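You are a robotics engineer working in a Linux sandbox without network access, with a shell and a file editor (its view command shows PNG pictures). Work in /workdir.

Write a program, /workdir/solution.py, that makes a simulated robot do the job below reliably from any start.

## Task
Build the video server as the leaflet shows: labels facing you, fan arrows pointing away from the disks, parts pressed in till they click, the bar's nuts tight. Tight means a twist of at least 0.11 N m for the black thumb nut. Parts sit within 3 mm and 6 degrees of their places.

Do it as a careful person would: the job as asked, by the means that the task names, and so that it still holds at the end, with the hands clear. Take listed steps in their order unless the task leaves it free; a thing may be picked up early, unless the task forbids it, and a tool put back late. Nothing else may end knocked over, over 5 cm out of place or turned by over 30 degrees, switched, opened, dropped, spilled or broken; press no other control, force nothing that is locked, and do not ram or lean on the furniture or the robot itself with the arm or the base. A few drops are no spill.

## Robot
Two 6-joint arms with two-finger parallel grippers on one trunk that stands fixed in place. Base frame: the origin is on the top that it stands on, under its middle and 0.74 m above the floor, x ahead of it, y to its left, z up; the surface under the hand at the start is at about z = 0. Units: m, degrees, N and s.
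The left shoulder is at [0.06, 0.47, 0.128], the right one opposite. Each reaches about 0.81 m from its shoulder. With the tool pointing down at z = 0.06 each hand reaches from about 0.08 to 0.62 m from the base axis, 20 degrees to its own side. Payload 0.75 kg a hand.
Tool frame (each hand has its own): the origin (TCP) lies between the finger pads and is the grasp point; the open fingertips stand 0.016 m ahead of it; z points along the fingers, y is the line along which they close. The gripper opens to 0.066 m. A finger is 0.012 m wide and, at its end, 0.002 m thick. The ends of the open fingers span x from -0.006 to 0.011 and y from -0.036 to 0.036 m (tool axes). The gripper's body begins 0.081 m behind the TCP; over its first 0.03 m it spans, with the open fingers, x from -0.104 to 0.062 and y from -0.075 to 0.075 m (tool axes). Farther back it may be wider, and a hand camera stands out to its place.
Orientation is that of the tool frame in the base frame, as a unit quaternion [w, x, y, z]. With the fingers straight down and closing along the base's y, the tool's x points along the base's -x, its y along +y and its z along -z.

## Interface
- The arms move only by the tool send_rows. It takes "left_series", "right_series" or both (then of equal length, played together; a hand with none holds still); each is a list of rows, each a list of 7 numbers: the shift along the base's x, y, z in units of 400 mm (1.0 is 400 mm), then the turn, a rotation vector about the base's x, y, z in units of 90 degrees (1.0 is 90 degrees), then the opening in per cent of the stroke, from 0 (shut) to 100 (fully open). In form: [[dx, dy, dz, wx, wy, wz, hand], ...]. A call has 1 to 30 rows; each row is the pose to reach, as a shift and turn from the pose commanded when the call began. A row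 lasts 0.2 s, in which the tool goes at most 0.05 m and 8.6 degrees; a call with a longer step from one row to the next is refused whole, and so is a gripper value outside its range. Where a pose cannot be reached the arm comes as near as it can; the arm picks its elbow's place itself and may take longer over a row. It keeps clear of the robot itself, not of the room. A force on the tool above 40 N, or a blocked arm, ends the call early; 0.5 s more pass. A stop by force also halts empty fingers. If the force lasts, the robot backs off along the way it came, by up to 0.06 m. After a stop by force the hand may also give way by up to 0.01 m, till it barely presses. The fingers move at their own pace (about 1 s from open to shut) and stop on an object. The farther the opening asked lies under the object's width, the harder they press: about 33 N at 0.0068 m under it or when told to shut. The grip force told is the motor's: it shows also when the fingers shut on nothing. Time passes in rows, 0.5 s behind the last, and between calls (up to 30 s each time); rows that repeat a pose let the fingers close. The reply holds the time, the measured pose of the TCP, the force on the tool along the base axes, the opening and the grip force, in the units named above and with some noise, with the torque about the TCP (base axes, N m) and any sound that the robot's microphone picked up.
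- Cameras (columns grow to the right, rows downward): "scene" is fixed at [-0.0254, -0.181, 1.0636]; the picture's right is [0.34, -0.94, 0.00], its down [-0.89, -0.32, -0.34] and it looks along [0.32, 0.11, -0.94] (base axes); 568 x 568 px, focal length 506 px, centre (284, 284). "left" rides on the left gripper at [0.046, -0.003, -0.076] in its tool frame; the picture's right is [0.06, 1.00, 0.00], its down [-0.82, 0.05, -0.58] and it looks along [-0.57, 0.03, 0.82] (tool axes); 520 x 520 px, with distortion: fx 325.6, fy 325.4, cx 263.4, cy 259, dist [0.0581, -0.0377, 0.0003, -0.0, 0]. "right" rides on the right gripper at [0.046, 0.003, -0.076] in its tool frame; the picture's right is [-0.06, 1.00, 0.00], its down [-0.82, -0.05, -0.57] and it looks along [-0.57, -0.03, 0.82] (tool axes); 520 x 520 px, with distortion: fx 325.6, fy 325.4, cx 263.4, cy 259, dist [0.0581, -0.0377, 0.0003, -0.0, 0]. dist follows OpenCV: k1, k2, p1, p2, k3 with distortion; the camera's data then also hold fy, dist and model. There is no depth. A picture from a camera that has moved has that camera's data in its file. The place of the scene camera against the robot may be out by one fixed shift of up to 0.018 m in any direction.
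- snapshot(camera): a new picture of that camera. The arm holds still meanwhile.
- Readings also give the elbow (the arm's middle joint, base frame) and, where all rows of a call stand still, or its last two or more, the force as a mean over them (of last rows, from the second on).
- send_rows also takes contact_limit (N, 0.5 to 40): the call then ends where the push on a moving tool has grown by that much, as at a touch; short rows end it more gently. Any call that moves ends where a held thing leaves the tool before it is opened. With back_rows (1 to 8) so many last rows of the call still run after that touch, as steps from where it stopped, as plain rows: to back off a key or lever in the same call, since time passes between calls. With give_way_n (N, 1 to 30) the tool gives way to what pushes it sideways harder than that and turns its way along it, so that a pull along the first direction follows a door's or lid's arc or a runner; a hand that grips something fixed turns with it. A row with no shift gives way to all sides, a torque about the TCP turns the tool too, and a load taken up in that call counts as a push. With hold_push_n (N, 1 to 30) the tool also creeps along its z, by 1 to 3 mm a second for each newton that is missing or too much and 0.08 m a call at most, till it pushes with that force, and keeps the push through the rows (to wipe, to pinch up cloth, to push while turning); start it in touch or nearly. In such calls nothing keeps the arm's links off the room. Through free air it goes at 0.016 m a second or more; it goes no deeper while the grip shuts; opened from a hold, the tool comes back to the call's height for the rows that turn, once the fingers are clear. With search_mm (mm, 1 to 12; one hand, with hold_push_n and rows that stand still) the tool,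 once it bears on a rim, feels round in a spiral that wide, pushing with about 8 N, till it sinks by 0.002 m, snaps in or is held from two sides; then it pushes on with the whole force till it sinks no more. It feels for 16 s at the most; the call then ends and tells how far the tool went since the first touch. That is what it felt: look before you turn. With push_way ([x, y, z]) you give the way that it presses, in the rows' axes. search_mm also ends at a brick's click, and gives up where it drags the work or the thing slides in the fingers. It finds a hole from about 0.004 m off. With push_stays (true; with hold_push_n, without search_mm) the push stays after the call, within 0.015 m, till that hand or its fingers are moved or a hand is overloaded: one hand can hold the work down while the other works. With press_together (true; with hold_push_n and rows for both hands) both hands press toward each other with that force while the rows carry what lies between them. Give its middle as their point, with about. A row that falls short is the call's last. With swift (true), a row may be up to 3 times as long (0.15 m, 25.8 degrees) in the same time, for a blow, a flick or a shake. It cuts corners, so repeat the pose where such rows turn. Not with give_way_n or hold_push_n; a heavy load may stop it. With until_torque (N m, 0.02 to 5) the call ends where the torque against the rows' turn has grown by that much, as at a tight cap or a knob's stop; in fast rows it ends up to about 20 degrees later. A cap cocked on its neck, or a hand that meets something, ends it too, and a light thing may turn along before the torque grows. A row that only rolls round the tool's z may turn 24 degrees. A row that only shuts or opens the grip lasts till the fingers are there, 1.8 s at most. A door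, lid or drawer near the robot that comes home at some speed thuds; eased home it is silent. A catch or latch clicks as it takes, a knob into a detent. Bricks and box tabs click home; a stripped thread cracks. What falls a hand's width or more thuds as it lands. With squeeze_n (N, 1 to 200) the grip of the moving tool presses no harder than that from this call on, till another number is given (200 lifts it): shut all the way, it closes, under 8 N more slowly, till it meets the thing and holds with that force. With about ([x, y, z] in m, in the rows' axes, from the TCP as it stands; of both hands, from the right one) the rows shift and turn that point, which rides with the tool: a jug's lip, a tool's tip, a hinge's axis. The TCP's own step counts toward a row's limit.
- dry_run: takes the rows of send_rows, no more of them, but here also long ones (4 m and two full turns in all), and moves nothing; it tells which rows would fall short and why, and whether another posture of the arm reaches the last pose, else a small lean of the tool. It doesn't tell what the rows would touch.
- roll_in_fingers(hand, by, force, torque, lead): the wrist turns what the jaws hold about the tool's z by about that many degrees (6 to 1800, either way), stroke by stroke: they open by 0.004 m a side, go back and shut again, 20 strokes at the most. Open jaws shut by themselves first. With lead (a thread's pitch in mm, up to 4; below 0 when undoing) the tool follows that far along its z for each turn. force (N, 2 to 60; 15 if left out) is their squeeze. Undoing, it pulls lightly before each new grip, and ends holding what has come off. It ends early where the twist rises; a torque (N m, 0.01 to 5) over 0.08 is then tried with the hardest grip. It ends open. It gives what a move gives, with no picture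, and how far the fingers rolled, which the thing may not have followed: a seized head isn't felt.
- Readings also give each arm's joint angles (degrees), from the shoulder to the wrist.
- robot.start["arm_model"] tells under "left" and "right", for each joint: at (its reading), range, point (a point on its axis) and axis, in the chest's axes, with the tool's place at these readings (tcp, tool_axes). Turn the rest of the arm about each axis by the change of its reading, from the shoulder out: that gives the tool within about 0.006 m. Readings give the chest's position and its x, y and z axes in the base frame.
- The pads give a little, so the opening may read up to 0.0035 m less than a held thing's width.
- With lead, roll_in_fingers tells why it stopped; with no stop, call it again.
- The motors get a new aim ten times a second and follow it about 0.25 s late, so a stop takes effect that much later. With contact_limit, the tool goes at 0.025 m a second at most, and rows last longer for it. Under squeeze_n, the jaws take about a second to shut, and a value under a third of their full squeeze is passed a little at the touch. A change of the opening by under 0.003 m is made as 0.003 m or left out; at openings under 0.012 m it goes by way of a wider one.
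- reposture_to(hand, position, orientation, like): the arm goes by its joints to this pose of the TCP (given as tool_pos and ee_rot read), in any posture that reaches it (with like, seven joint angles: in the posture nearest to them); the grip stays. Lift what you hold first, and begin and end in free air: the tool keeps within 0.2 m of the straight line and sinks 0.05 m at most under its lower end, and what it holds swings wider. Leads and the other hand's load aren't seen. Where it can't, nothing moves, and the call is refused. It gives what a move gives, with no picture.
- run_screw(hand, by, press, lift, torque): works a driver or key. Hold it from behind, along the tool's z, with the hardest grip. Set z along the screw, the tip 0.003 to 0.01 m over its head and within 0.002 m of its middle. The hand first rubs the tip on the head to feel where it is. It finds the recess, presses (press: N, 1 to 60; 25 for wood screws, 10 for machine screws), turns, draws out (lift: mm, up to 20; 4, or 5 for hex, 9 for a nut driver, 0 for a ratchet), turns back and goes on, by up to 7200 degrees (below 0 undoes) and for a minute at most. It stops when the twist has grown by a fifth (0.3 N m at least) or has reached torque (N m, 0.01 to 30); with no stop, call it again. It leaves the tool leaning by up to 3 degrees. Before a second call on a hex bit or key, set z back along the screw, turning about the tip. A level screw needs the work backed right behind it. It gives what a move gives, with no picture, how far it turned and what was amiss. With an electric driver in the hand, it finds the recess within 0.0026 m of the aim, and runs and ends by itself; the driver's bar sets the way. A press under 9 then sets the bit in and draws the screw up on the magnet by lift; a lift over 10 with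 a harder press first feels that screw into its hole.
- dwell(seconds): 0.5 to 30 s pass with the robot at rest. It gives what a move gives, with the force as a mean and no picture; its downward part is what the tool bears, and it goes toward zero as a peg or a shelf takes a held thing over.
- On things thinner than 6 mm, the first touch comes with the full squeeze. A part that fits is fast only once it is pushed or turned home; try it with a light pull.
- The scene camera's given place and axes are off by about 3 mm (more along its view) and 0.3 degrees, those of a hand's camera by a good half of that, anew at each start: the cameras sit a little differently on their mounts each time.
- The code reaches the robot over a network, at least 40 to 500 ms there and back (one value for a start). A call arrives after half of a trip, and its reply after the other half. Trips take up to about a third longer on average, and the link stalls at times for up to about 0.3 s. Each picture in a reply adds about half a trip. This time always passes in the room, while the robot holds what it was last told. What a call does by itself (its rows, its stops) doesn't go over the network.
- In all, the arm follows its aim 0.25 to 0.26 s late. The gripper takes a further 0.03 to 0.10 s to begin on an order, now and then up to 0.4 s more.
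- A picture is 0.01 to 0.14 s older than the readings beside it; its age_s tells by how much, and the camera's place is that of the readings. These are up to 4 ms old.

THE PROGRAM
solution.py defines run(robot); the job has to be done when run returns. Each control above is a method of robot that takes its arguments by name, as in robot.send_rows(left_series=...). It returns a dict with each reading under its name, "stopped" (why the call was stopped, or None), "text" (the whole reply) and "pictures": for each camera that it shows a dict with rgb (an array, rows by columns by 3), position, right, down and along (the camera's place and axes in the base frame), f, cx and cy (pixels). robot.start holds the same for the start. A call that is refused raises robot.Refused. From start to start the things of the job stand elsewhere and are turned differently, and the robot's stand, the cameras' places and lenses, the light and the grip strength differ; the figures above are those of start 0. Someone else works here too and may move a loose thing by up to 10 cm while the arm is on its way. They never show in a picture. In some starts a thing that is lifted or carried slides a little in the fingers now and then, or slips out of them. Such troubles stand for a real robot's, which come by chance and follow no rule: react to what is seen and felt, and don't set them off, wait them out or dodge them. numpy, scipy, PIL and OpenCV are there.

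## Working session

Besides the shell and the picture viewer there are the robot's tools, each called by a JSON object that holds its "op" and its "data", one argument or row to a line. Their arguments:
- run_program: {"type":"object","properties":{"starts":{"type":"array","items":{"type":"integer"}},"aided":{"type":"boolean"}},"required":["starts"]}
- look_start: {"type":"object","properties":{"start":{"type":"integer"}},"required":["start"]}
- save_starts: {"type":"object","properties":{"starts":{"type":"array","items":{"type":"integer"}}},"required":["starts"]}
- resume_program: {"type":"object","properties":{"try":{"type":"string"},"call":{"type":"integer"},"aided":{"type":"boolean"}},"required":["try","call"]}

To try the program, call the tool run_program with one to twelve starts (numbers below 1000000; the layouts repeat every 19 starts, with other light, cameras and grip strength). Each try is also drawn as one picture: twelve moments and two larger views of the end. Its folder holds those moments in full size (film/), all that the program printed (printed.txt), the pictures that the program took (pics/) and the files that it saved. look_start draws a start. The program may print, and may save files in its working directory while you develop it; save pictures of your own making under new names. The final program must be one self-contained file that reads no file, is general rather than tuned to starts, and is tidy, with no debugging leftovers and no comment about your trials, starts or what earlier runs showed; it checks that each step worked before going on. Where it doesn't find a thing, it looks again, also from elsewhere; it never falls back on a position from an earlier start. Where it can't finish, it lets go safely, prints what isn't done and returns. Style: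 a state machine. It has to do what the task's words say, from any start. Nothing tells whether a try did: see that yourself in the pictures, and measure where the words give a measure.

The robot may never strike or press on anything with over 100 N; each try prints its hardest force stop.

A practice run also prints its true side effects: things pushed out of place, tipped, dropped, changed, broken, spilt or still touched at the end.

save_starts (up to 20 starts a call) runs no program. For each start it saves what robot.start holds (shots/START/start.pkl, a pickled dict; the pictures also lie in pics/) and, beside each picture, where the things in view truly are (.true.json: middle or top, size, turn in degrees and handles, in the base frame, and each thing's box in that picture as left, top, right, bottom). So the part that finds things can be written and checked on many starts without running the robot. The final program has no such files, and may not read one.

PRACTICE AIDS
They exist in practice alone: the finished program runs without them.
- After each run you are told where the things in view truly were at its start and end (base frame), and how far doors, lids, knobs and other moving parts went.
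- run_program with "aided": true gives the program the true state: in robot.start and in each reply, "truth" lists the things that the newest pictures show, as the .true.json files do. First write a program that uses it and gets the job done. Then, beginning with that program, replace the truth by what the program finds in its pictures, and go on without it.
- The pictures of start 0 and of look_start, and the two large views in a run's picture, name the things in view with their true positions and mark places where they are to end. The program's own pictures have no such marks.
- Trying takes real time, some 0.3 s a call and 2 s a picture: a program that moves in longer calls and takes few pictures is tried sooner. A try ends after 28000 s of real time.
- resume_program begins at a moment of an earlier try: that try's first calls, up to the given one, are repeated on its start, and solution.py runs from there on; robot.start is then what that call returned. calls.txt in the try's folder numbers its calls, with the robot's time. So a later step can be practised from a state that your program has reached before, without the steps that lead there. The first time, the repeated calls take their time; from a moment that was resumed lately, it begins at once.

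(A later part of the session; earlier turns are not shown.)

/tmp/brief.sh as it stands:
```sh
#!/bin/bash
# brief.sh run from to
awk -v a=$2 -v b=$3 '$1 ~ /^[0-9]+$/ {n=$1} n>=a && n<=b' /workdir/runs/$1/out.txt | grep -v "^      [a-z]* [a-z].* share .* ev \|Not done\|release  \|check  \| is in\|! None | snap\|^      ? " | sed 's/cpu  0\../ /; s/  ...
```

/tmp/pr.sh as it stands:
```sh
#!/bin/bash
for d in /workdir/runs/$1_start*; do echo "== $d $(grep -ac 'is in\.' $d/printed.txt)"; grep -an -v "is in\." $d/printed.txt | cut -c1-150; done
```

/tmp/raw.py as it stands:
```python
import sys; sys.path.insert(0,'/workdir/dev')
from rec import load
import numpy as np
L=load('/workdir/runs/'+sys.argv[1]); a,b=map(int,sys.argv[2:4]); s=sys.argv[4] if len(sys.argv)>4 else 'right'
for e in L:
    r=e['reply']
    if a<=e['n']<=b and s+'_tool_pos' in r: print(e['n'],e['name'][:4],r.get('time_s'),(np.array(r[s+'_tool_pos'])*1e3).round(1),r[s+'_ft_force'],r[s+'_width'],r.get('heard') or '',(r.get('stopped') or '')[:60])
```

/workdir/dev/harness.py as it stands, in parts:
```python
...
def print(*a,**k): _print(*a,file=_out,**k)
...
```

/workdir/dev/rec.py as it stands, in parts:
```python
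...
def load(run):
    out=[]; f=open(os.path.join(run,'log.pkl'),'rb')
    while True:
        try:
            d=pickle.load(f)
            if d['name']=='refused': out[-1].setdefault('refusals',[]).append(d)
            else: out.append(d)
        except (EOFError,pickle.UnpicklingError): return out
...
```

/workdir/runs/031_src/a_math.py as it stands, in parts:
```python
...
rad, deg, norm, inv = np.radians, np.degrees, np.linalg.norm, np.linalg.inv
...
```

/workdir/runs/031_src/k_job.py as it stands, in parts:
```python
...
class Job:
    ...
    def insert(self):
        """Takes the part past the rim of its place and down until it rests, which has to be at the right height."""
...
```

{"op": "run_program", "data": {
  "starts": [107,109,108,110]
}}

```text
start 107: the program ran to its end; ended at 1344 s after 862 calls; force stops 0; side effects: none; picture: runs/031_start107/film.png
truly, at the start (base frame, m): disk clamp bar middle [0.345, 0.185, 0.02], turned -90.0 degrees; heat sink middle [0.465, -0.225, 0.022], turned -90.0 degrees; red disk drive middle [0.33, 0.285, 0.046], turned -90.0 degrees; yellow disk drive middle [0.42, 0.285, 0.046], turned -90.0 degrees; green disk drive middle [0.285, 0.285, 0.046], turned -90.0 degrees; blue disk drive middle [0.375, 0.285, 0.046], turned -90.0 degrees; black thumb nut middle [0.459, 0.294, 0.014], turned 65.0 degrees; case fan middle [0.604, -0.352, 0.013], turned 122.0 degrees; black thumb nut middle [0.134, 0.185, 0.006], turned -161.0 degrees; case fan middle [0.32, -0.482, 0.013], turned 37.0 degrees; push pin middle [0.396, -0.474, 0.007], turned 72.0 degrees; memory module middle [0.28, -0.325, 0.023], turned -90.0 degrees; memory module middle [0.322, -0.325, 0.023], turned -90.0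 degrees; camera power card middle [0.367, -0.33, 0.034], turned -90.0 degrees; power module middle [0.417, -0.33, 0.031], turned -90.0 degrees; video server chassis middle [0.335, -0.017, 0.058], turned -90.0 degrees
truly, at the end (base frame, m): disk clamp bar middle [0.335, 0.065, 0.096], turned -90.0 degrees; heat sink middle [0.271, -0.11, 0.034], turned -91.0 degrees; red disk drive middle [0.281, 0.064, 0.055], turned -90.0 degrees; yellow disk drive middle [0.317, 0.064, 0.055], turned -90.0 degrees; green disk drive middle [0.353, 0.064, 0.055], turned -90.0 degrees; blue disk drive middle [0.389, 0.064, 0.055], turned -90.0 degrees; black thumb nut middle [0.419, 0.064, 0.105], turned 168.0 degrees; case fan middle [0.377, -0.026, 0.045], turned -90.0 degrees; push pin middle [0.271, -0.074, 0.03], turned -177.0 degrees; black thumb nut middle [0.251, 0.064, 0.105], turned -25.0 degrees; case fan middle [0.293, -0.026, 0.045], turned -90.0 degrees; push pin middle [0.271, -0.146, 0.03], turned -39.0 degrees; memory module middle [0.347, -0.11, 0.033], turned -90.0 degrees; memory module middle [0.319, -0.11, 0.033], turned -90.0 degrees; camera power card middle [0.377, -0.11, 0.044], turned -90.0 degrees; power module middle [0.412, -0.11, 0.04], turned -90.0 degrees
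The heat sink is in.
The push pin is in.
The push pin is in.
The memory module is in.
The memory module is in.
Trouble in insert: the camera power card does not go in
The camera power card is in.
The power module is in.
The case fan is in.
The case fan is in.
The red disk is in.
The yellow disk is in.
The green disk is in.
The blue disk is in.
The disk clamp bar is in.
The thumb nut is in.
The thumb nut is in.

start 109: the program ran to its end; ended at 1134 s after 770 calls; force stops 0; side effects: none; picture: runs/031_start109/film.png
truly, at the start (base frame, m): disk clamp bar middle [0.295, 0.185, 0.02], turned -90.0 degrees; heat sink middle [0.415, -0.225, 0.022], turned -90.0 degrees; red disk drive middle [0.28, 0.285, 0.046], turned -90.0 degrees; yellow disk drive middle [0.37, 0.285, 0.046], turned -90.0 degrees; green disk drive middle [0.235, 0.285, 0.046], turned -90.0 degrees; blue disk drive middle [0.325, 0.285, 0.046], turned -90.0 degrees; black thumb nut middle [0.448, 0.175, 0.014], turned -144.0 degrees; case fan middle [0.23, -0.225, 0.038], turned -90.0 degrees; push pin middle [0.413, -0.065, 0.015], turned -69.0 degrees; black thumb nut middle [0.448, 0.039, 0.014], turned 130.0 degrees; case fan middle [0.32, -0.225, 0.038], turned -90.0 degrees; push pin middle [0.566, -0.279, 0.007], turned -74.0 degrees; memory module middle [0.23, -0.325, 0.023], turned -90.0 degrees; memory module middle [0.272, -0.325, 0.023], turned -90.0 degrees; camera power card middle [0.317, -0.33, 0.034], turned -90.0 degrees; power module middle [0.371, -0.417, 0.019], turned 93.0 degrees
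truly, at the end (base frame, m): disk clamp bar middle [0.285, 0.064, 0.096], turned -90.0 degrees; heat sink middle [0.221, -0.11, 0.034], turned -90.0 degrees; red disk drive middle [0.231, 0.064, 0.055], turned -90.0 degrees; yellow disk drive middle [0.267, 0.064, 0.055], turned -90.0 degrees; green disk drive middle [0.303, 0.064, 0.055], turned -90.0 degrees; blue disk drive middle [0.339, 0.064, 0.055], turned -90.0 degrees; black thumb nut middle [0.369, 0.064, 0.105], turned -59.0 degrees; case fan middle [0.243, -0.026, 0.045], turned -90.0 degrees; black thumb nut middle [0.201, 0.064, 0.105], turned -157.0 degrees; case fan middle [0.327, -0.026, 0.045], turned -90.0 degrees; memory module middle [0.297, -0.11, 0.033], turned -90.0 degrees; memory module middle [0.269, -0.11, 0.033], turned -90.0 degrees; camera power card middle [0.327, -0.11, 0.044], turned -90.0 degrees; power module middle [0.362, -0.11, 0.04], turned -90.0 degrees; yellow cloth middle [0.288, 0.447, 0.019], its own corners [[0.176, 0.462, 0.005], [0.217, 0.435, 0.001], [0.35, 0.388, 0.001], [0.343, 0.546, 0.002]], 23% lying open; green cloth middle [0.453, 0.445, 0.018], its own corners [[0.503, 0.54, 0.001], [0.489, 0.413, 0.002], [0.507, 0.342, 0.001], [0.382, 0.504, 0.001]], 29% lying open
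The heat sink is in.
The push pin is in.
The push pin is in.
The memory module is in.
The memory module is in.
The camera power card is in.
Trouble in carry: the arm was stopped: stopped in row 7 (right hand): the held thing left the tool; the commanded pose is now the measured one
Trouble in carry: the arm was stopped: stopped in row 6 (right hand): the held thing left the tool; the commanded pose is now the measured one
The power module is in.
The case fan is in.
The case fan is in.
The red disk is in.
The yellow disk is in.
The green disk is in.
The blue disk is in.
The disk clamp bar is in.
The thumb nut is in.
The thumb nut is in.

start 108: the program ran to its end; ended at 988 s after 724 calls; force stops 0; side effects: none; picture: runs/031_start108/film.png
truly, at the start (base frame, m): disk clamp bar middle [0.295, 0.235, 0.02], turned -90.0 degrees; heat sink middle [0.397, -0.235, 0.023], turned 96.0 degrees; red disk drive middle [0.28, 0.335, 0.047], turned -90.0 degrees; yellow disk drive middle [0.37, 0.335, 0.047], turned -90.0 degrees; green disk drive middle [0.235, 0.335, 0.047], turned -90.0 degrees; blue disk drive middle [0.325, 0.335, 0.047], turned -90.0 degrees; black thumb nut middle [0.414, 0.144, 0.015], turned 75.0 degrees; case fan middle [0.23, -0.175, 0.038], turned -90.0 degrees; push pin middle [0.417, -0.062, 0.015], turned 71.0 degrees; black thumb nut middle [0.412, 0.326, 0.015], turned -41.0 degrees; case fan middle [0.384, -0.326, 0.021], turned -179.0 degrees; push pin middle [0.268, -0.345, 0.015], turned -135.0 degrees; memory module middle [0.23, -0.275, 0.023], turned -90.0 degrees; memory module middle [0.272, -0.275, 0.023], turned -90.0 degrees; camera power card middle [0.317, -0.28, 0.034], turned -90.0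 degrees; power module middle [0.583, -0.281, 0.013], turned -118.0 degrees
truly, at the end (base frame, m): disk clamp bar middle [0.284, 0.114, 0.096], turned -90.0 degrees; heat sink middle [0.221, -0.06, 0.034], turned 90.0 degrees; red disk drive middle [0.231, 0.114, 0.055], turned -90.0 degrees; yellow disk drive middle [0.267, 0.114, 0.055], turned -90.0 degrees; green disk drive middle [0.303, 0.114, 0.055], turned -90.0 degrees; blue disk drive middle [0.339, 0.114, 0.055], turned -90.0 degrees; black thumb nut middle [0.201, 0.114, 0.105], turned -107.0 degrees; case fan middle [0.327, 0.024, 0.045], turned -90.0 degrees; push pin middle [0.221, -0.096, 0.03], turned -171.0 degrees; black thumb nut middle [0.369, 0.114, 0.105], turned 49.0 degrees; case fan middle [0.243, 0.024, 0.045], turned -90.0 degrees; push pin middle [0.221, -0.024, 0.03], turned -168.0 degrees; memory module middle [0.296, -0.06, 0.033], turned -90.0 degrees; memory module middle [0.268, -0.06, 0.033], turned -90.0 degrees; camera power card middle [0.326, -0.06, 0.044], turned -90.0 degrees; power module middle [0.362, -0.06, 0.04], turned -90.0 degrees
The heat sink is in.
The push pin is in.
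The push pin is in.
The memory module is in.
The memory module is in.
The camera power card is in.
The power module is in.
The case fan is in.
The case fan is in.
The red disk is in.
The yellow disk is in.
The green disk is in.
The blue disk is in.
The disk clamp bar is in.
The thumb nut is in.
The thumb nut is in.

start 110: the program ran to its end; ended at 908 s after 692 calls; force stops 0; side effects: none; picture: runs/031_start110/film.png
truly, at the start (base frame, m): disk clamp bar middle [0.295, 0.235, 0.02], turned -90.0 degrees; heat sink middle [0.415, -0.175, 0.023], turned -90.0 degrees; red disk drive middle [0.28, 0.335, 0.047], turned -90.0 degrees; yellow disk drive middle [0.37, 0.335, 0.047], turned -90.0 degrees; green disk drive middle [0.235, 0.335, 0.047], turned -90.0 degrees; blue disk drive middle [0.325, 0.335, 0.047], turned -90.0 degrees; black thumb nut middle [0.577, 0.309, 0.006], turned 98.0 degrees; case fan middle [0.459, -0.407, 0.013], turned 59.0 degrees; push pin middle [0.185, -0.339, 0.015], turned 53.0 degrees; black thumb nut middle [0.425, 0.016, 0.015], turned -112.0 degrees; case fan middle [0.32, -0.175, 0.039], turned -90.0 degrees; push pin middle [0.421, -0.079, 0.015], turned 50.0 degrees; memory module middle [0.23, -0.275, 0.023], turned -90.0 degrees; memory module middle [0.272, -0.275, 0.023], turned -90.0 degrees; camera power card middle [0.317, -0.28, 0.035], turned -90.0 degrees; power module middle [0.54, -0.281, 0.013], turned -79.0 degrees
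truly, at the end (base frame, m): disk clamp bar middle [0.284, 0.114, 0.096], turned -90.0 degrees; heat sink middle [0.22, -0.06, 0.034], turned -90.0 degrees; red disk drive middle [0.23, 0.114, 0.055], turned -90.0 degrees; yellow disk drive middle [0.266, 0.114, 0.055], turned -90.0 degrees; green disk drive middle [0.302, 0.114, 0.055], turned -90.0 degrees; blue disk drive middle [0.338, 0.114, 0.055], turned -90.0 degrees; black thumb nut middle [0.368, 0.114, 0.105], turned 101.0 degrees; case fan middle [0.242, 0.024, 0.045], turned -90.0 degrees; push pin middle [0.22, -0.024, 0.03], turned 151.0 degrees; black thumb nut middle [0.2, 0.114, 0.105], turned -14.0 degrees; case fan middle [0.326, 0.024, 0.045], turned -90.0 degrees; push pin middle [0.22, -0.096, 0.03], turned -141.0 degrees; memory module middle [0.296, -0.06, 0.033], turned -90.0 degrees; memory module middle [0.268, -0.06, 0.033], turned -90.0 degrees; camera power card middle [0.326, -0.06, 0.044], turned -90.0 degrees; power module middle [0.361, -0.06, 0.04], turned -90.0 degrees
The heat sink is in.
The push pin is in.
The push pin is in.
The memory module is in.
The memory module is in.
The camera power card is in.
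The power module is in.
The case fan is in.
The case fan is in.
The red disk is in.
The yellow disk is in.
The green disk is in.
The blue disk is in.
The disk clamp bar is in.
The thumb nut is in.
The thumb nut is in.
```

```bash
cd /workdir; /tmp/pr.sh 031
```

```text
== /workdir/runs/031_start107 16
6:Trouble in insert: the camera power card does not go in
== /workdir/runs/031_start108 16
== /workdir/runs/031_start109 16
7:Trouble in carry: the arm was stopped: stopped in row 7 (right hand): the held thing left the tool; the commanded pose is now the measured one
8:Trouble in carry: the arm was stopped: stopped in row 6 (right hand): the held thing left the tool; the commanded pose is now the measured one
== /workdir/runs/031_start110 16
```

```bash
cd /workdir; python - <<'E'
import glob,json,cv2,numpy as np,os
def best(run,p,lo,hi,dirs):
    out=[]
    fs=[f for f in sorted(glob.glob(f'runs/{run}/pics/*_[lr]*.json')) if lo<=int(os.path.basename(f).split('_')[0])<=hi]
    for w in dirs:
        c=[]
        for f in fs:
            j=json.load(open(f)); e=np.array(j['position']); R=np.array([j['right'],j['down'],j['along']]); l=R@(p-e)
            u,v=j['f']*l[0]/l[2]+j['cx'],j['f']*l[1]/l[2]+j['cy']
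            if l[2]>0 and 60<u<460 and 60<v<460: d=np.linalg.norm(p-e); c.append(((e-p)@w/d/d,f,u,v,d))
        s,f,u,v,d=max(c); im=cv2.imread(f[:-4]+'png'); h=int(40/d)
        im=cv2.resize(cv2.getRectSubPix(im,(h,h),(u,v)),(390,390),interpolation=cv2.INTER_CUBIC)[::-1,::-1].copy()
        im=(255*(im/255.)**0.75).astype(np.uint8); cv2.putText(im,f'{run} {os.path.basename(f)} {w}',(2,14),0,.45,(255,0,255)); out.append(im)
    return np.hstack(out)
D=[np.array(w) for w in ([-1,0,0],[1,0,0],[0,1,0],[0,-1,0])]
cv2.imwrite('v/a.png',np.vstack([best('031_start108',np.array([.221,-.06,.034]),60,400,D),best('031_start110',np.array([.22,-.06,.034]),60,400,D),best('031_start108',np.array([.397,-.235,.023]),0,44,D)]))
E
cat shots/0/*.true.json 2>/dev/null | head -c 0; ls shots | head -3; ls shots/0
```

```text
0
1
10
pics
start.pkl
```

View /workdir/v/a.png

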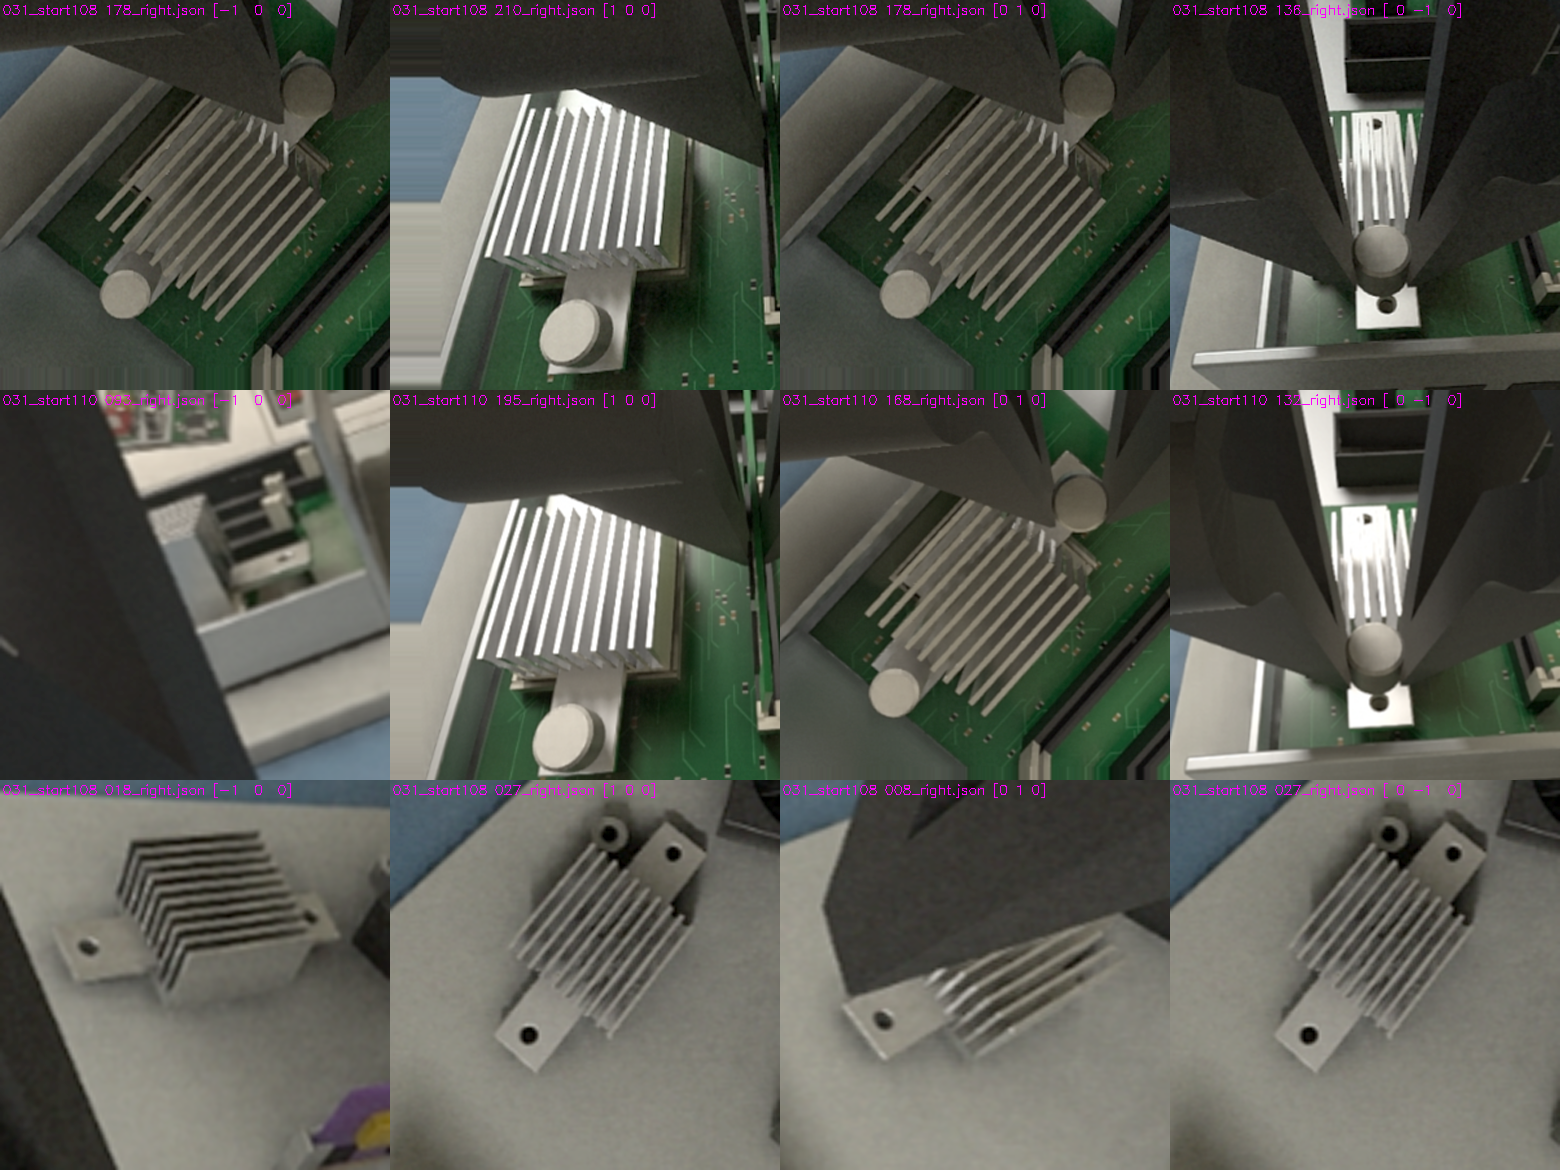

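{"op": "run_program", "data": {
  "starts": [1004,2012,3011,4008]
}}

```text
start 1004: the program ran to its end; ended at 1110 s after 789 calls; force stops 0; side effects: none; picture: runs/032_start1004/film.png
truly, at the start (base frame, m): disk clamp bar middle [0.295, 0.185, 0.02], turned -90.0 degrees; heat sink middle [0.435, -0.245, 0.022], turned 105.0 degrees; red disk drive middle [0.28, 0.285, 0.046], turned -90.0 degrees; yellow disk drive middle [0.37, 0.285, 0.046], turned -90.0 degrees; green disk drive middle [0.235, 0.285, 0.046], turned -90.0 degrees; blue disk drive middle [0.325, 0.285, 0.046], turned -90.0 degrees; black thumb nut middle [0.195, 0.34, 0.014], turned 123.0 degrees; case fan middle [0.385, -0.484, 0.013], turned -103.0 degrees; push pin middle [0.447, -0.089, 0.015], turned -76.0 degrees; black thumb nut middle [0.497, 0.228, 0.006], turned 162.0 degrees; case fan middle [0.32, -0.225, 0.038], turned -90.0 degrees; push pin middle [0.209, -0.352, 0.015], turned -24.0 degrees; memory module middle [0.23, -0.325, 0.023], turned -90.0 degrees; memory module middle [0.272, -0.325, 0.023], turned -90.0 degrees; power module middle [0.538, -0.327, 0.013], turned -118.0 degrees; video server chassis middle [0.285, -0.017, 0.058], turned -90.0 degrees
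truly, at the end (base frame, m): disk clamp bar middle [0.284, 0.064, 0.096], turned -90.0 degrees; heat sink middle [0.221, -0.109, 0.034], turned 91.0 degrees; red disk drive middle [0.23, 0.064, 0.055], turned -90.0 degrees; yellow disk drive middle [0.266, 0.064, 0.055], turned -90.0 degrees; green disk drive middle [0.302, 0.064, 0.055], turned -90.0 degrees; blue disk drive middle [0.338, 0.064, 0.055], turned -90.0 degrees; black thumb nut middle [0.2, 0.064, 0.105], turned -135.0 degrees; case fan middle [0.242, -0.026, 0.045], turned -90.0 degrees; push pin middle [0.221, -0.074, 0.03], turned 132.0 degrees; black thumb nut middle [0.368, 0.065, 0.105], turned -34.0 degrees; case fan middle [0.326, -0.026, 0.045], turned -90.0 degrees; push pin middle [0.221, -0.146, 0.03], turned 75.0 degrees; memory module middle [0.296, -0.11, 0.034], turned -90.0 degrees; memory module middle [0.269, -0.11, 0.034], turned -90.0 degrees; camera power card middle [0.326, -0.11, 0.044], turned -90.0 degrees; power module middle [0.362, -0.109, 0.04], turned -90.0 degrees
The heat sink is in.
The push pin is in.
The push pin is in.
The memory module is in.
The memory module is in.
The camera power card is in.
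The power module is in.
The case fan is in.
The case fan is in.
The red disk is in.
The yellow disk is in.
The green disk is in.
The blue disk is in.
The disk clamp bar is in.
The thumb nut is in.
The thumb nut is in.

start 2012: the program ran to its end; ended at 1020 s after 826 calls; force stops 0; side effects: none; picture: runs/032_start2012/film.png
truly, at the start (base frame, m): disk clamp bar middle [0.295, 0.235, 0.02], turned -90.0 degrees; heat sink middle [0.414, -0.175, 0.022], turned -90.0 degrees; red disk drive middle [0.28, 0.335, 0.046], turned -90.0 degrees; yellow disk drive middle [0.369, 0.335, 0.046], turned -90.0 degrees; green disk drive middle [0.235, 0.335, 0.046], turned -90.0 degrees; blue disk drive middle [0.325, 0.335, 0.046], turned -90.0 degrees; black thumb nut middle [0.413, 0.196, 0.014], turned 43.0 degrees; case fan middle [0.23, -0.175, 0.038], turned -90.0 degrees; push pin middle [0.402, -0.439, 0.007], turned -141.0 degrees; black thumb nut middle [0.567, 0.276, 0.006], turned 58.0 degrees; case fan middle [0.509, -0.385, 0.013], turned -82.0 degrees; memory module middle [0.23, -0.275, 0.023], turned -90.0 degrees; memory module middle [0.272, -0.275, 0.023], turned -90.0 degrees; camera power card middle [0.317, -0.28, 0.034], turned -90.0 degrees; power module middle [0.523, -0.245, 0.013], turned 51.0 degrees; video server chassis middle [0.285, 0.033, 0.058], turned -90.0 degrees
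truly, at the end (base frame, m): disk clamp bar middle [0.285, 0.114, 0.096], turned -90.0 degrees; heat sink middle [0.221, -0.06, 0.034], turned -90.0 degrees; red disk drive middle [0.231, 0.114, 0.055], turned -90.0 degrees; yellow disk drive middle [0.267, 0.114, 0.055], turned -90.0 degrees; green disk drive middle [0.303, 0.114, 0.055], turned -90.0 degrees; blue disk drive middle [0.339, 0.114, 0.055], turned -90.0 degrees; black thumb nut middle [0.201, 0.114, 0.105], turned 52.0 degrees; case fan middle [0.327, 0.024, 0.045], turned -90.0 degrees; push pin middle [0.221, -0.024, 0.03], turned 81.0 degrees; black thumb nut middle [0.369, 0.114, 0.105], turned -142.0 degrees; case fan middle [0.243, 0.024, 0.045], turned -90.0 degrees; push pin middle [0.221, -0.096, 0.03], turned -96.0 degrees; memory module middle [0.297, -0.06, 0.034], turned -90.0 degrees; memory module middle [0.269, -0.06, 0.033], turned -90.0 degrees; camera power card middle [0.326, -0.06, 0.044], turned -90.0 degrees; power module middle [0.362, -0.06, 0.04], turned -90.0 degrees
The heat sink is in.
The push pin is in.
The push pin is in.
The memory module is in.
The memory module is in.
The camera power card is in.
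The power module is in.
The case fan is in.
The case fan is in.
The red disk is in.
The yellow disk is in.
The green disk is in.
The blue disk is in.
The disk clamp bar is in.
The thumb nut is in.
The thumb nut is in.

start 3011: the program ran to its end; ended at 1216 s after 896 calls; force stops 0; side effects: none; picture: runs/032_start3011/film.png
truly, at the start (base frame, m): disk clamp bar middle [0.345, 0.135, 0.02], turned -90.0 degrees; heat sink middle [0.481, -0.261, 0.022], turned -73.0 degrees; red disk drive middle [0.33, 0.235, 0.046], turned -90.0 degrees; yellow disk drive middle [0.42, 0.235, 0.046], turned -90.0 degrees; green disk drive middle [0.285, 0.235, 0.046], turned -90.0 degrees; blue disk drive middle [0.375, 0.235, 0.046], turned -90.0 degrees; black thumb nut middle [0.48, 0.24, 0.014], turned -10.0 degrees; case fan middle [0.247, -0.44, 0.021], turned -105.0 degrees; push pin middle [0.42, -0.391, 0.015], turned -137.0 degrees; black thumb nut middle [0.588, 0.238, 0.006], turned -80.0 degrees; case fan middle [0.366, -0.51, 0.013], turned 150.0 degrees; push pin middle [0.504, -0.386, 0.015], turned 106.0 degrees; memory module middle [0.28, -0.375, 0.023], turned -90.0 degrees; memory module middle [0.322, -0.375, 0.023], turned -90.0 degrees; camera power card middle [0.367, -0.38, 0.034], turned -90.0 degrees; power module middle [0.474, -0.081, 0.021], turned -89.0 degrees
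truly, at the end (base frame, m): disk clamp bar middle [0.335, 0.015, 0.096], turned -90.0 degrees; heat sink middle [0.271, -0.159, 0.034], turned -90.0 degrees; red disk drive middle [0.28, 0.014, 0.055], turned -90.0 degrees; yellow disk drive middle [0.316, 0.014, 0.055], turned -90.0 degrees; green disk drive middle [0.352, 0.015, 0.055], turned -90.0 degrees; blue disk drive middle [0.388, 0.015, 0.055], turned -90.0 degrees; black thumb nut middle [0.25, 0.014, 0.105], turned 76.0 degrees; case fan middle [0.377, -0.075, 0.045], turned -90.0 degrees; push pin middle [0.271, -0.196, 0.03], turned 12.0 degrees; black thumb nut middle [0.418, 0.015, 0.105], turned 5.0 degrees; case fan middle [0.293, -0.076, 0.045], turned -90.0 degrees; push pin middle [0.271, -0.124, 0.03], turned 131.0 degrees; memory module middle [0.347, -0.159, 0.033], turned -90.0 degrees; memory module middle [0.319, -0.16, 0.033], turned -90.0 degrees; camera power card middle [0.376, -0.159, 0.044], turned -90.0 degrees; power module middle [0.412, -0.159, 0.04], turned -90.0 degrees
Trouble in carry: the arm was stopped: stopped in row 7 (right hand): the held thing left the tool; the commanded pose is now the measured one
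The heat sink is in.
The push pin is in.
The push pin is in.
The memory module is in.
The memory module is in.
The camera power card is in.
The power module is in.
The case fan is in.
The case fan is in.
The red disk is in.
The yellow disk is in.
Trouble in carry: the arm was stopped: stopped in row 6 (left hand): the held thing left the tool; the commanded pose is now the measured one
Trouble in carry: the arm was stopped: stopped in row 6 (left hand): the held thing left the tool; the commanded pose is now the measured one
The green disk is in.
The blue disk is in.
The disk clamp bar is in.
The thumb nut is in.
The thumb nut is in.

start 4008: the program ran to its end; ended at 1334 s after 863 calls; force stops 0; side effects: none; picture: runs/032_start4008/film.png
truly, at the start (base frame, m): disk clamp bar middle [0.295, 0.185, 0.02], turned -90.0 degrees; heat sink middle [0.415, -0.225, 0.022], turned -90.0 degrees; red disk drive middle [0.28, 0.285, 0.046], turned -90.0 degrees; yellow disk drive middle [0.37, 0.285, 0.046], turned -90.0 degrees; green disk drive middle [0.235, 0.285, 0.046], turned -90.0 degrees; blue disk drive middle [0.325, 0.285, 0.046], turned -90.0 degrees; black thumb nut middle [0.174, 0.312, 0.014], turned 133.0 degrees; case fan middle [0.344, -0.424, 0.017], turned -90.0 degrees; push pin middle [0.219, -0.415, 0.006], turned -59.0 degrees; black thumb nut middle [0.424, 0.152, 0.014], turned -179.0 degrees; case fan middle [0.446, -0.125, 0.021], turned -179.0 degrees; push pin middle [0.459, -0.43, 0.007], turned -104.0 degrees; memory module middle [0.23, -0.325, 0.023], turned -90.0 degrees; memory module middle [0.272, -0.325, 0.023], turned -90.0 degrees; camera power card middle [0.317, -0.33, 0.034], turned -90.0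 degrees; power module middle [0.502, -0.343, 0.013], turned 119.0 degrees
truly, at the end (base frame, m): disk clamp bar middle [0.284, 0.064, 0.096], turned -90.0 degrees; heat sink middle [0.221, -0.11, 0.034], turned -90.0 degrees; red disk drive middle [0.231, 0.064, 0.055], turned -90.0 degrees; yellow disk drive middle [0.267, 0.064, 0.055], turned -90.0 degrees; green disk drive middle [0.303, 0.064, 0.055], turned -90.0 degrees; blue disk drive middle [0.339, 0.064, 0.055], turned -90.0 degrees; black thumb nut middle [0.369, 0.064, 0.105], turned -100.0 degrees; case fan middle [0.243, -0.026, 0.045], turned -90.0 degrees; push pin middle [0.221, -0.074, 0.03], turned 156.0 degrees; black thumb nut middle [0.201, 0.064, 0.105], turned -136.0 degrees; case fan middle [0.327, -0.026, 0.045], turned -90.0 degrees; push pin middle [0.221, -0.146, 0.03], turned 90.0 degrees; memory module middle [0.297, -0.11, 0.034], turned -90.0 degrees; memory module middle [0.269, -0.11, 0.033], turned -90.0 degrees; camera power card middle [0.326, -0.11, 0.044], turned -90.0 degrees; power module middle [0.362, -0.11, 0.04], turned -90.0 degrees
The heat sink is in.
Trouble in grasp: the fingers did not get round the push pin
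The push pin is in.
Trouble in grasp: the fingers did not get round the push pin
Trouble in grasp: the arm was stopped: fell short
The push pin is in.
The memory module is in.
The memory module is in.
The camera power card is in.
The power module is in.
The case fan is in.
The case fan is in.
The red disk is in.
The yellow disk is in.
The green disk is in.
The blue disk is in.
The disk clamp bar is in.
The thumb nut is in.
The thumb nut is in.
```

```bash
cd /workdir; /tmp/pr.sh 032
```

```text
== /workdir/runs/032_start1004 16
== /workdir/runs/032_start2012 16
== /workdir/runs/032_start3011 16
1:Trouble in carry: the arm was stopped: stopped in row 7 (right hand): the held thing left the tool; the commanded pose is now the measured one
13:Trouble in carry: the arm was stopped: stopped in row 6 (left hand): the held thing left the tool; the commanded pose is now the measured one
14:Trouble in carry: the arm was stopped: stopped in row 6 (left hand): the held thing left the tool; the commanded pose is now the measured one
== /workdir/runs/032_start4008 16
2:Trouble in grasp: the fingers did not get round the push pin
4:Trouble in grasp: the fingers did not get round the push pin
5:Trouble in grasp: the arm was stopped: fell short
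```

```bash
cd /workdir; /tmp/brief.sh 018_start33 178 215 170; python /tmp/raw.py 018_start33 184 190 right; python - <<'E'
import sys; sys.path.insert(0,'/workdir/dev')
from rec import load
import numpy as np
L={e['n']:e for e in load('/workdir/runs/018_start33')}
print((np.array(L[186]['args']['right_series'])[:8,:3]*400).round(1))
E
ls runs/018_start33/o01[89]* runs/018_start33/o020*
```

```text
 178 267.5 r approach memory module [ -13. -305.6 23.3] up [-0.03 0. 1. ] share 0.66 ev [11. -8.]
 185 276.2 r grasp width 2.5 miss [-0.2 -0.2 -0.7 0. 0. 0.2]
 !  5 (right hand): the held thing left the tool None | []
 186 278.4 r carry share 0.66 in hand [-0.2 0. -0.7 0. 0. 0. ] ev [11. -8.]
Trouble in carry: the arm was stopped:  5 (right hand): the held thing left the tool; the commanded pose is now the measured one
 189 281.8 r recover 
 191 283.8 r search missing {'memory module': 1} at [ -10.64 -284.57]
 193 286.1 r search missing {} at [ -12.93 -305.38]
 195 289.9 r examine memory module [ -13.3 -305.4 23.2] up [-0.01 -0. 1. ] share 0.58 ev [ 0. -7.]
 197 293.7 r examine memory module [ -13.2 -305.4 22.7] up [-0.02 -0.01 1. ] share 0.57 ev [ 0. -13.]
 197 293.7 r plan memory module right w4 ->seat [-16. -90. 33.] cost 0.2 tilt 1/0 q [[35, -5, 136, 1, 50, -54], [60, 19, 100, 1, 60, -29]]
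 199 298.1 r approach memory module [ -12.9 -305.5 22.7] up [-0.02 -0.01 1. ] share 0.70 ev [ 0. -13.]
 203 303.6 r grasp width 2.4 miss [ 0. -0.1 -0.2 0.1 0. 0.1]
 205 308.2 r carry share 0.70 in hand [-0.8 -0. -0.1 0.1 -0.4 0.1] ev [ 0. -13.]
 down 213 off [0. 0.] from [-0.3 0.5 0.6] to [15.6 13.4 11.1] lag [-0. -0.4 0.5] xy [0.1 0.1] ok
 down 214 off [0. 0.] from [0.1 0.1 0.5] to [4.3] lag [1.8] xy [0.2 0.3] ok
 214 317.4 r insert height 6.1 miss [ 0.2 0.3 -0. -0. -0. 0.2] c False F [1.1, 0.3, 8.7]
184 repo 275.0 [ 271.3 -320.    37.6] [2.2, 1.4, 6.0] 0.0122  
185 send 276.2 [ 271.2 -320.1   37.1] [0.9, 0.4, 4.3] 0.0025  
186 send 278.4 [ 273.1 -298.8   83.6] [-1.0, -1.8, -0.9] 0.0  stopped in row 5 (right hand): the held thing left the tool;
187 repo 279.3 [ 273.1 -298.8   83.6] [1.3, 0.3, 0.1] 0.0  
188 send 280.4 [ 273.1 -298.8   83.6] [1.5, 1.4, -0.5] 0.0099  
189 send 281.8 [ 273.4 -299.1   98.6] [0.1, 0.8, -8.1] 0.0099  
190 send 283.8 [ 274.2 -329.3  190.6] [1.2, 0.4, -6.6] 0.0659  
[[  4.3   2.7  14. ]
 [  4.2   2.3  28.2]
 [  4.    2.2  35.3]
 [  5.2  14.3  40.7]
 [  6.5  39.4  61.5]
 [  3.   69.8  88.2]
 [ -5.8  98.5 115.6]
 [-19.4 124.7 143.4]]
runs/018_start33/o0195_see.jpg
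runs/018_start33/o0197_see.jpg
runs/018_start33/o0199_see.jpg
runs/018_start33/o0205_load.jpg
```

{"op": "run_program", "data": {
  "starts": [5002,6015,7000,7999]
}}

```text
start 5002: the program ran to its end; ended at 1059 s after 802 calls; force stops 0; side effects: none; picture: runs/033_start5002/film.png
truly, at the start (base frame, m): disk clamp bar middle [0.295, 0.235, 0.02], turned -90.0 degrees; heat sink middle [0.415, -0.175, 0.022], turned -90.0 degrees; red disk drive middle [0.28, 0.335, 0.046], turned -90.0 degrees; yellow disk drive middle [0.37, 0.335, 0.046], turned -90.0 degrees; green disk drive middle [0.235, 0.335, 0.046], turned -90.0 degrees; blue disk drive middle [0.325, 0.335, 0.046], turned -90.0 degrees; black thumb nut middle [0.493, 0.331, 0.006], turned 143.0 degrees; case fan middle [0.322, -0.383, 0.017], turned -90.0 degrees; push pin middle [0.419, -0.028, 0.015], turned -98.0 degrees; black thumb nut middle [0.529, 0.291, 0.006], turned -83.0 degrees; case fan middle [0.537, -0.252, 0.013], turned -99.0 degrees; memory module middle [0.23, -0.275, 0.023], turned -90.0 degrees; memory module middle [0.272, -0.275, 0.023], turned -90.0 degrees; camera power card middle [0.317, -0.28, 0.034], turned -90.0 degrees; power module middle [0.074, -0.323, 0.013], turned -2.0 degrees; video server chassis middle [0.285, 0.033, 0.058], turned -90.0 degrees
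truly, at the end (base frame, m): disk clamp bar middle [0.285, 0.114, 0.096], turned -90.0 degrees; heat sink middle [0.221, -0.06, 0.034], turned -90.0 degrees; red disk drive middle [0.231, 0.114, 0.055], turned -90.0 degrees; yellow disk drive middle [0.267, 0.114, 0.055], turned -90.0 degrees; green disk drive middle [0.303, 0.114, 0.055], turned -90.0 degrees; blue disk drive middle [0.339, 0.114, 0.055], turned -90.0 degrees; black thumb nut middle [0.201, 0.114, 0.105], turned -148.0 degrees; case fan middle [0.243, 0.024, 0.045], turned -90.0 degrees; black thumb nut middle [0.369, 0.114, 0.105], turned 102.0 degrees; case fan middle [0.327, 0.024, 0.045], turned -90.0 degrees; memory module middle [0.297, -0.06, 0.033], turned -90.0 degrees; memory module middle [0.269, -0.06, 0.033], turned -90.0 degrees; camera power card middle [0.327, -0.06, 0.044], turned -90.0 degrees; power module middle [0.362, -0.06, 0.04], turned -90.0 degrees; yellow cloth middle [0.287, 0.497, 0.019], its own corners [[0.176, 0.512, 0.005], [0.217, 0.485, 0.001], [0.35, 0.439, 0.001], [0.343, 0.596, 0.002]], 23% lying open; green cloth middle [0.453, 0.495, 0.018], its own corners [[0.503, 0.591, 0.001], [0.489, 0.463, 0.003], [0.507, 0.393, 0.001], [0.382, 0.554, 0.001]], 30% lying open
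The heat sink is in.
The push pin is in.
The push pin is in.
The memory module is in.
The memory module is in.
The camera power card is in.
Trouble in grasp: the fingers have missed the power module
Trouble in approach: the arm was stopped: fell short
The power module is in.
The case fan is in.
The case fan is in.
The red disk is in.
The yellow disk is in.
The green disk is in.
The blue disk is in.
The disk clamp bar is in.
The thumb nut is in.
The thumb nut is in.

start 6015: the program ran to its end; ended at 1158 s after 773 calls; force stops 0; side effects: none; picture: runs/033_start6015/film.png
truly, at the start (base frame, m): disk clamp bar middle [0.294, 0.185, 0.02], turned -90.0 degrees; heat sink middle [0.414, -0.224, 0.022], turned -90.0 degrees; red disk drive middle [0.279, 0.285, 0.046], turned -90.0 degrees; yellow disk drive middle [0.368, 0.285, 0.046], turned -90.0 degrees; green disk drive middle [0.234, 0.285, 0.046], turned -90.0 degrees; blue disk drive middle [0.324, 0.285, 0.046], turned -90.0 degrees; black thumb nut middle [0.185, 0.329, 0.014], turned -177.0 degrees; case fan middle [0.538, -0.379, 0.013], turned 40.0 degrees; black thumb nut middle [0.414, 0.147, 0.014], turned 93.0 degrees; case fan middle [0.369, -0.476, 0.013], turned 8.0 degrees; memory module middle [0.23, -0.325, 0.023], turned -90.0 degrees; memory module middle [0.272, -0.325, 0.023], turned -90.0 degrees; camera power card middle [0.317, -0.33, 0.034], turned -90.0 degrees; power module middle [0.077, -0.313, 0.013], turned 143.0 degrees; video server chassis middle [0.284, -0.017, 0.058], turned -90.0 degrees; video server kit board middle [0.304, -0.02, 0.017], turned -90.0 degrees
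truly, at the end (base frame, m): disk clamp bar middle [0.285, 0.065, 0.096], turned -90.0 degrees; heat sink middle [0.221, -0.109, 0.034], turned -90.0 degrees; red disk drive middle [0.23, 0.064, 0.055], turned -90.0 degrees; yellow disk drive middle [0.266, 0.064, 0.055], turned -90.0 degrees; green disk drive middle [0.302, 0.065, 0.055], turned -90.0 degrees; blue disk drive middle [0.338, 0.065, 0.055], turned -90.0 degrees; black thumb nut middle [0.368, 0.065, 0.105], turned -63.0 degrees; case fan middle [0.326, -0.025, 0.045], turned -90.0 degrees; black thumb nut middle [0.2, 0.064, 0.105], turned 120.0 degrees; case fan middle [0.242, -0.026, 0.045], turned -90.0 degrees; memory module middle [0.297, -0.109, 0.033], turned -90.0 degrees; memory module middle [0.268, -0.109, 0.034], turned -90.0 degrees; camera power card middle [0.326, -0.109, 0.044], turned -90.0 degrees; power module middle [0.361, -0.11, 0.041], turned -89.0 degrees; yellow cloth middle [0.287, 0.447, 0.019], its own corners [[0.176, 0.462, 0.005], [0.217, 0.435, 0.001], [0.35, 0.389, 0.001], [0.343, 0.546, 0.002]], 23% lying open; green cloth middle [0.453, 0.445, 0.018], its own corners [[0.503, 0.541, 0.001], [0.489, 0.413, 0.002], [0.508, 0.344, 0.001], [0.381, 0.504, 0.001]], 29% lying open
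The heat sink is in.
The push pin is in.
The push pin is in.
The memory module is in.
The memory module is in.
The camera power card is in.
The power module is in.
The case fan is in.
The case fan is in.
The red disk is in.
The yellow disk is in.
The green disk is in.
The blue disk is in.
The disk clamp bar is in.
The thumb nut is in.
The thumb nut is in.

start 7000: the program ran to its end; ended at 998 s after 787 calls; force stops 0; side effects: none; picture: runs/033_start7000/film.png
truly, at the start (base frame, m): disk clamp bar middle [0.345, 0.235, 0.02], turned -90.0 degrees; heat sink middle [0.463, -0.208, 0.022], turned -111.0 degrees; red disk drive middle [0.33, 0.335, 0.046], turned -90.0 degrees; yellow disk drive middle [0.42, 0.335, 0.046], turned -90.0 degrees; green disk drive middle [0.285, 0.335, 0.046], turned -90.0 degrees; blue disk drive middle [0.375, 0.335, 0.046], turned -90.0 degrees; black thumb nut middle [0.499, 0.178, 0.014], turned 93.0 degrees; case fan middle [0.28, -0.175, 0.038], turned -90.0 degrees; push pin middle [0.443, -0.412, 0.007], turned 141.0 degrees; black thumb nut middle [0.629, 0.241, 0.006], turned 6.0 degrees; case fan middle [0.223, -0.343, 0.021], turned -124.0 degrees; push pin middle [0.09, -0.162, 0.007], turned 175.0 degrees; memory module middle [0.28, -0.275, 0.023], turned -90.0 degrees; memory module middle [0.322, -0.275, 0.023], turned -90.0 degrees; camera power card middle [0.367, -0.28, 0.034], turned -90.0 degrees; power module middle [0.32, -0.379, 0.013], turned 7.0 degrees
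truly, at the end (base frame, m): disk clamp bar middle [0.334, 0.114, 0.096], turned -90.0 degrees; heat sink middle [0.27, -0.06, 0.034], turned -89.0 degrees; red disk drive middle [0.28, 0.114, 0.055], turned -90.0 degrees; yellow disk drive middle [0.316, 0.114, 0.055], turned -90.0 degrees; green disk drive middle [0.352, 0.114, 0.055], turned -90.0 degrees; blue disk drive middle [0.388, 0.114, 0.055], turned -90.0 degrees; black thumb nut middle [0.25, 0.114, 0.105], turned 165.0 degrees; case fan middle [0.376, 0.024, 0.045], turned -90.0 degrees; push pin middle [0.27, -0.024, 0.03], turned 166.0 degrees; black thumb nut middle [0.418, 0.114, 0.105], turned 166.0 degrees; case fan middle [0.292, 0.024, 0.045], turned -90.0 degrees; memory module middle [0.346, -0.06, 0.033], turned -90.0 degrees; memory module middle [0.318, -0.06, 0.033], turned -90.0 degrees; camera power card middle [0.376, -0.06, 0.044], turned -90.0 degrees; power module middle [0.411, -0.06, 0.04], turned -90.0 degrees; yellow cloth middle [0.338, 0.497, 0.019], its own corners [[0.226, 0.512, 0.005], [0.267, 0.485, 0.001], [0.4, 0.438, 0.001], [0.393, 0.596, 0.002]], 23% lying open
The heat sink is in.
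The push pin is in.
The push pin is in.
The memory module is in.
The memory module is in.
The camera power card is in.
The power module is in.
The case fan is in.
The case fan is in.
The red disk is in.
The yellow disk is in.
The green disk is in.
The blue disk is in.
The disk clamp bar is in.
The thumb nut is in.
The thumb nut is in.

start 7999: the program ran to its end; ended at 1494 s after 838 calls; force stops 0; side effects: none; picture: runs/033_start7999/film.png
truly, at the start (base frame, m): disk clamp bar middle [0.295, 0.185, 0.02], turned -90.0 degrees; heat sink middle [0.415, -0.225, 0.022], turned -90.0 degrees; red disk drive middle [0.28, 0.285, 0.046], turned -90.0 degrees; yellow disk drive middle [0.37, 0.285, 0.046], turned -90.0 degrees; green disk drive middle [0.235, 0.285, 0.046], turned -90.0 degrees; blue disk drive middle [0.325, 0.285, 0.046], turned -90.0 degrees; black thumb nut middle [0.439, -0.023, 0.014], turned -28.0 degrees; case fan middle [0.213, -0.406, 0.019], turned -90.0 degrees; push pin middle [0.484, -0.299, 0.007], turned 161.0 degrees; black thumb nut middle [0.559, 0.246, 0.006], turned -2.0 degrees; case fan middle [0.559, -0.351, 0.013], turned 64.0 degrees; push pin middle [0.431, -0.145, 0.015], turned -70.0 degrees; memory module middle [0.23, -0.325, 0.023], turned -90.0 degrees; memory module middle [0.272, -0.325, 0.023], turned -90.0 degrees; camera power card middle [0.317, -0.33, 0.034], turned -90.0 degrees; power module middle [0.44, -0.479, 0.013], turned -112.0 degrees
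truly, at the end (base frame, m): disk clamp bar middle [0.284, 0.065, 0.096], turned -90.0 degrees; heat sink middle [0.22, -0.11, 0.034], turned -89.0 degrees; red disk drive middle [0.23, 0.064, 0.055], turned -90.0 degrees; yellow disk drive middle [0.266, 0.064, 0.055], turned -90.0 degrees; green disk drive middle [0.302, 0.064, 0.055], turned -90.0 degrees; blue disk drive middle [0.338, 0.064, 0.055], turned -90.0 degrees; black thumb nut middle [0.2, 0.064, 0.105], turned 54.0 degrees; case fan middle [0.242, -0.026, 0.045], turned -90.0 degrees; push pin middle [0.22, -0.074, 0.03], turned 112.0 degrees; black thumb nut middle [0.368, 0.064, 0.105], turned 157.0 degrees; case fan middle [0.326, -0.026, 0.045], turned -90.0 degrees; push pin middle [0.221, -0.146, 0.03], turned -26.0 degrees; memory module middle [0.296, -0.11, 0.033], turned -90.0 degrees; memory module middle [0.269, -0.11, 0.033], turned -90.0 degrees; camera power card middle [0.326, -0.11, 0.044], turned -90.0 degrees; power module middle [0.362, -0.11, 0.041], turned -90.0 degrees
The heat sink is in.
The push pin is in.
The push pin is in.
The memory module is in.
The memory module is in.
The camera power card is in.
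The power module is in.
Trouble in grasp: the arm was stopped: fell short
The case fan is in.
The case fan is in.
The red disk is in.
The yellow disk is in.
The green disk is in.
The blue disk is in.
The disk clamp bar is in.
The thumb nut is in.
The thumb nut is in.
```

```bash
cd /workdir; /tmp/pr.sh 033
```

```text
== /workdir/runs/033_start5002 16
7:Trouble in grasp: the fingers have missed the power module
8:Trouble in approach: the arm was stopped: fell short
== /workdir/runs/033_start6015 16
== /workdir/runs/033_start7000 16
== /workdir/runs/033_start7999 16
8:Trouble in grasp: the arm was stopped: fell short
```

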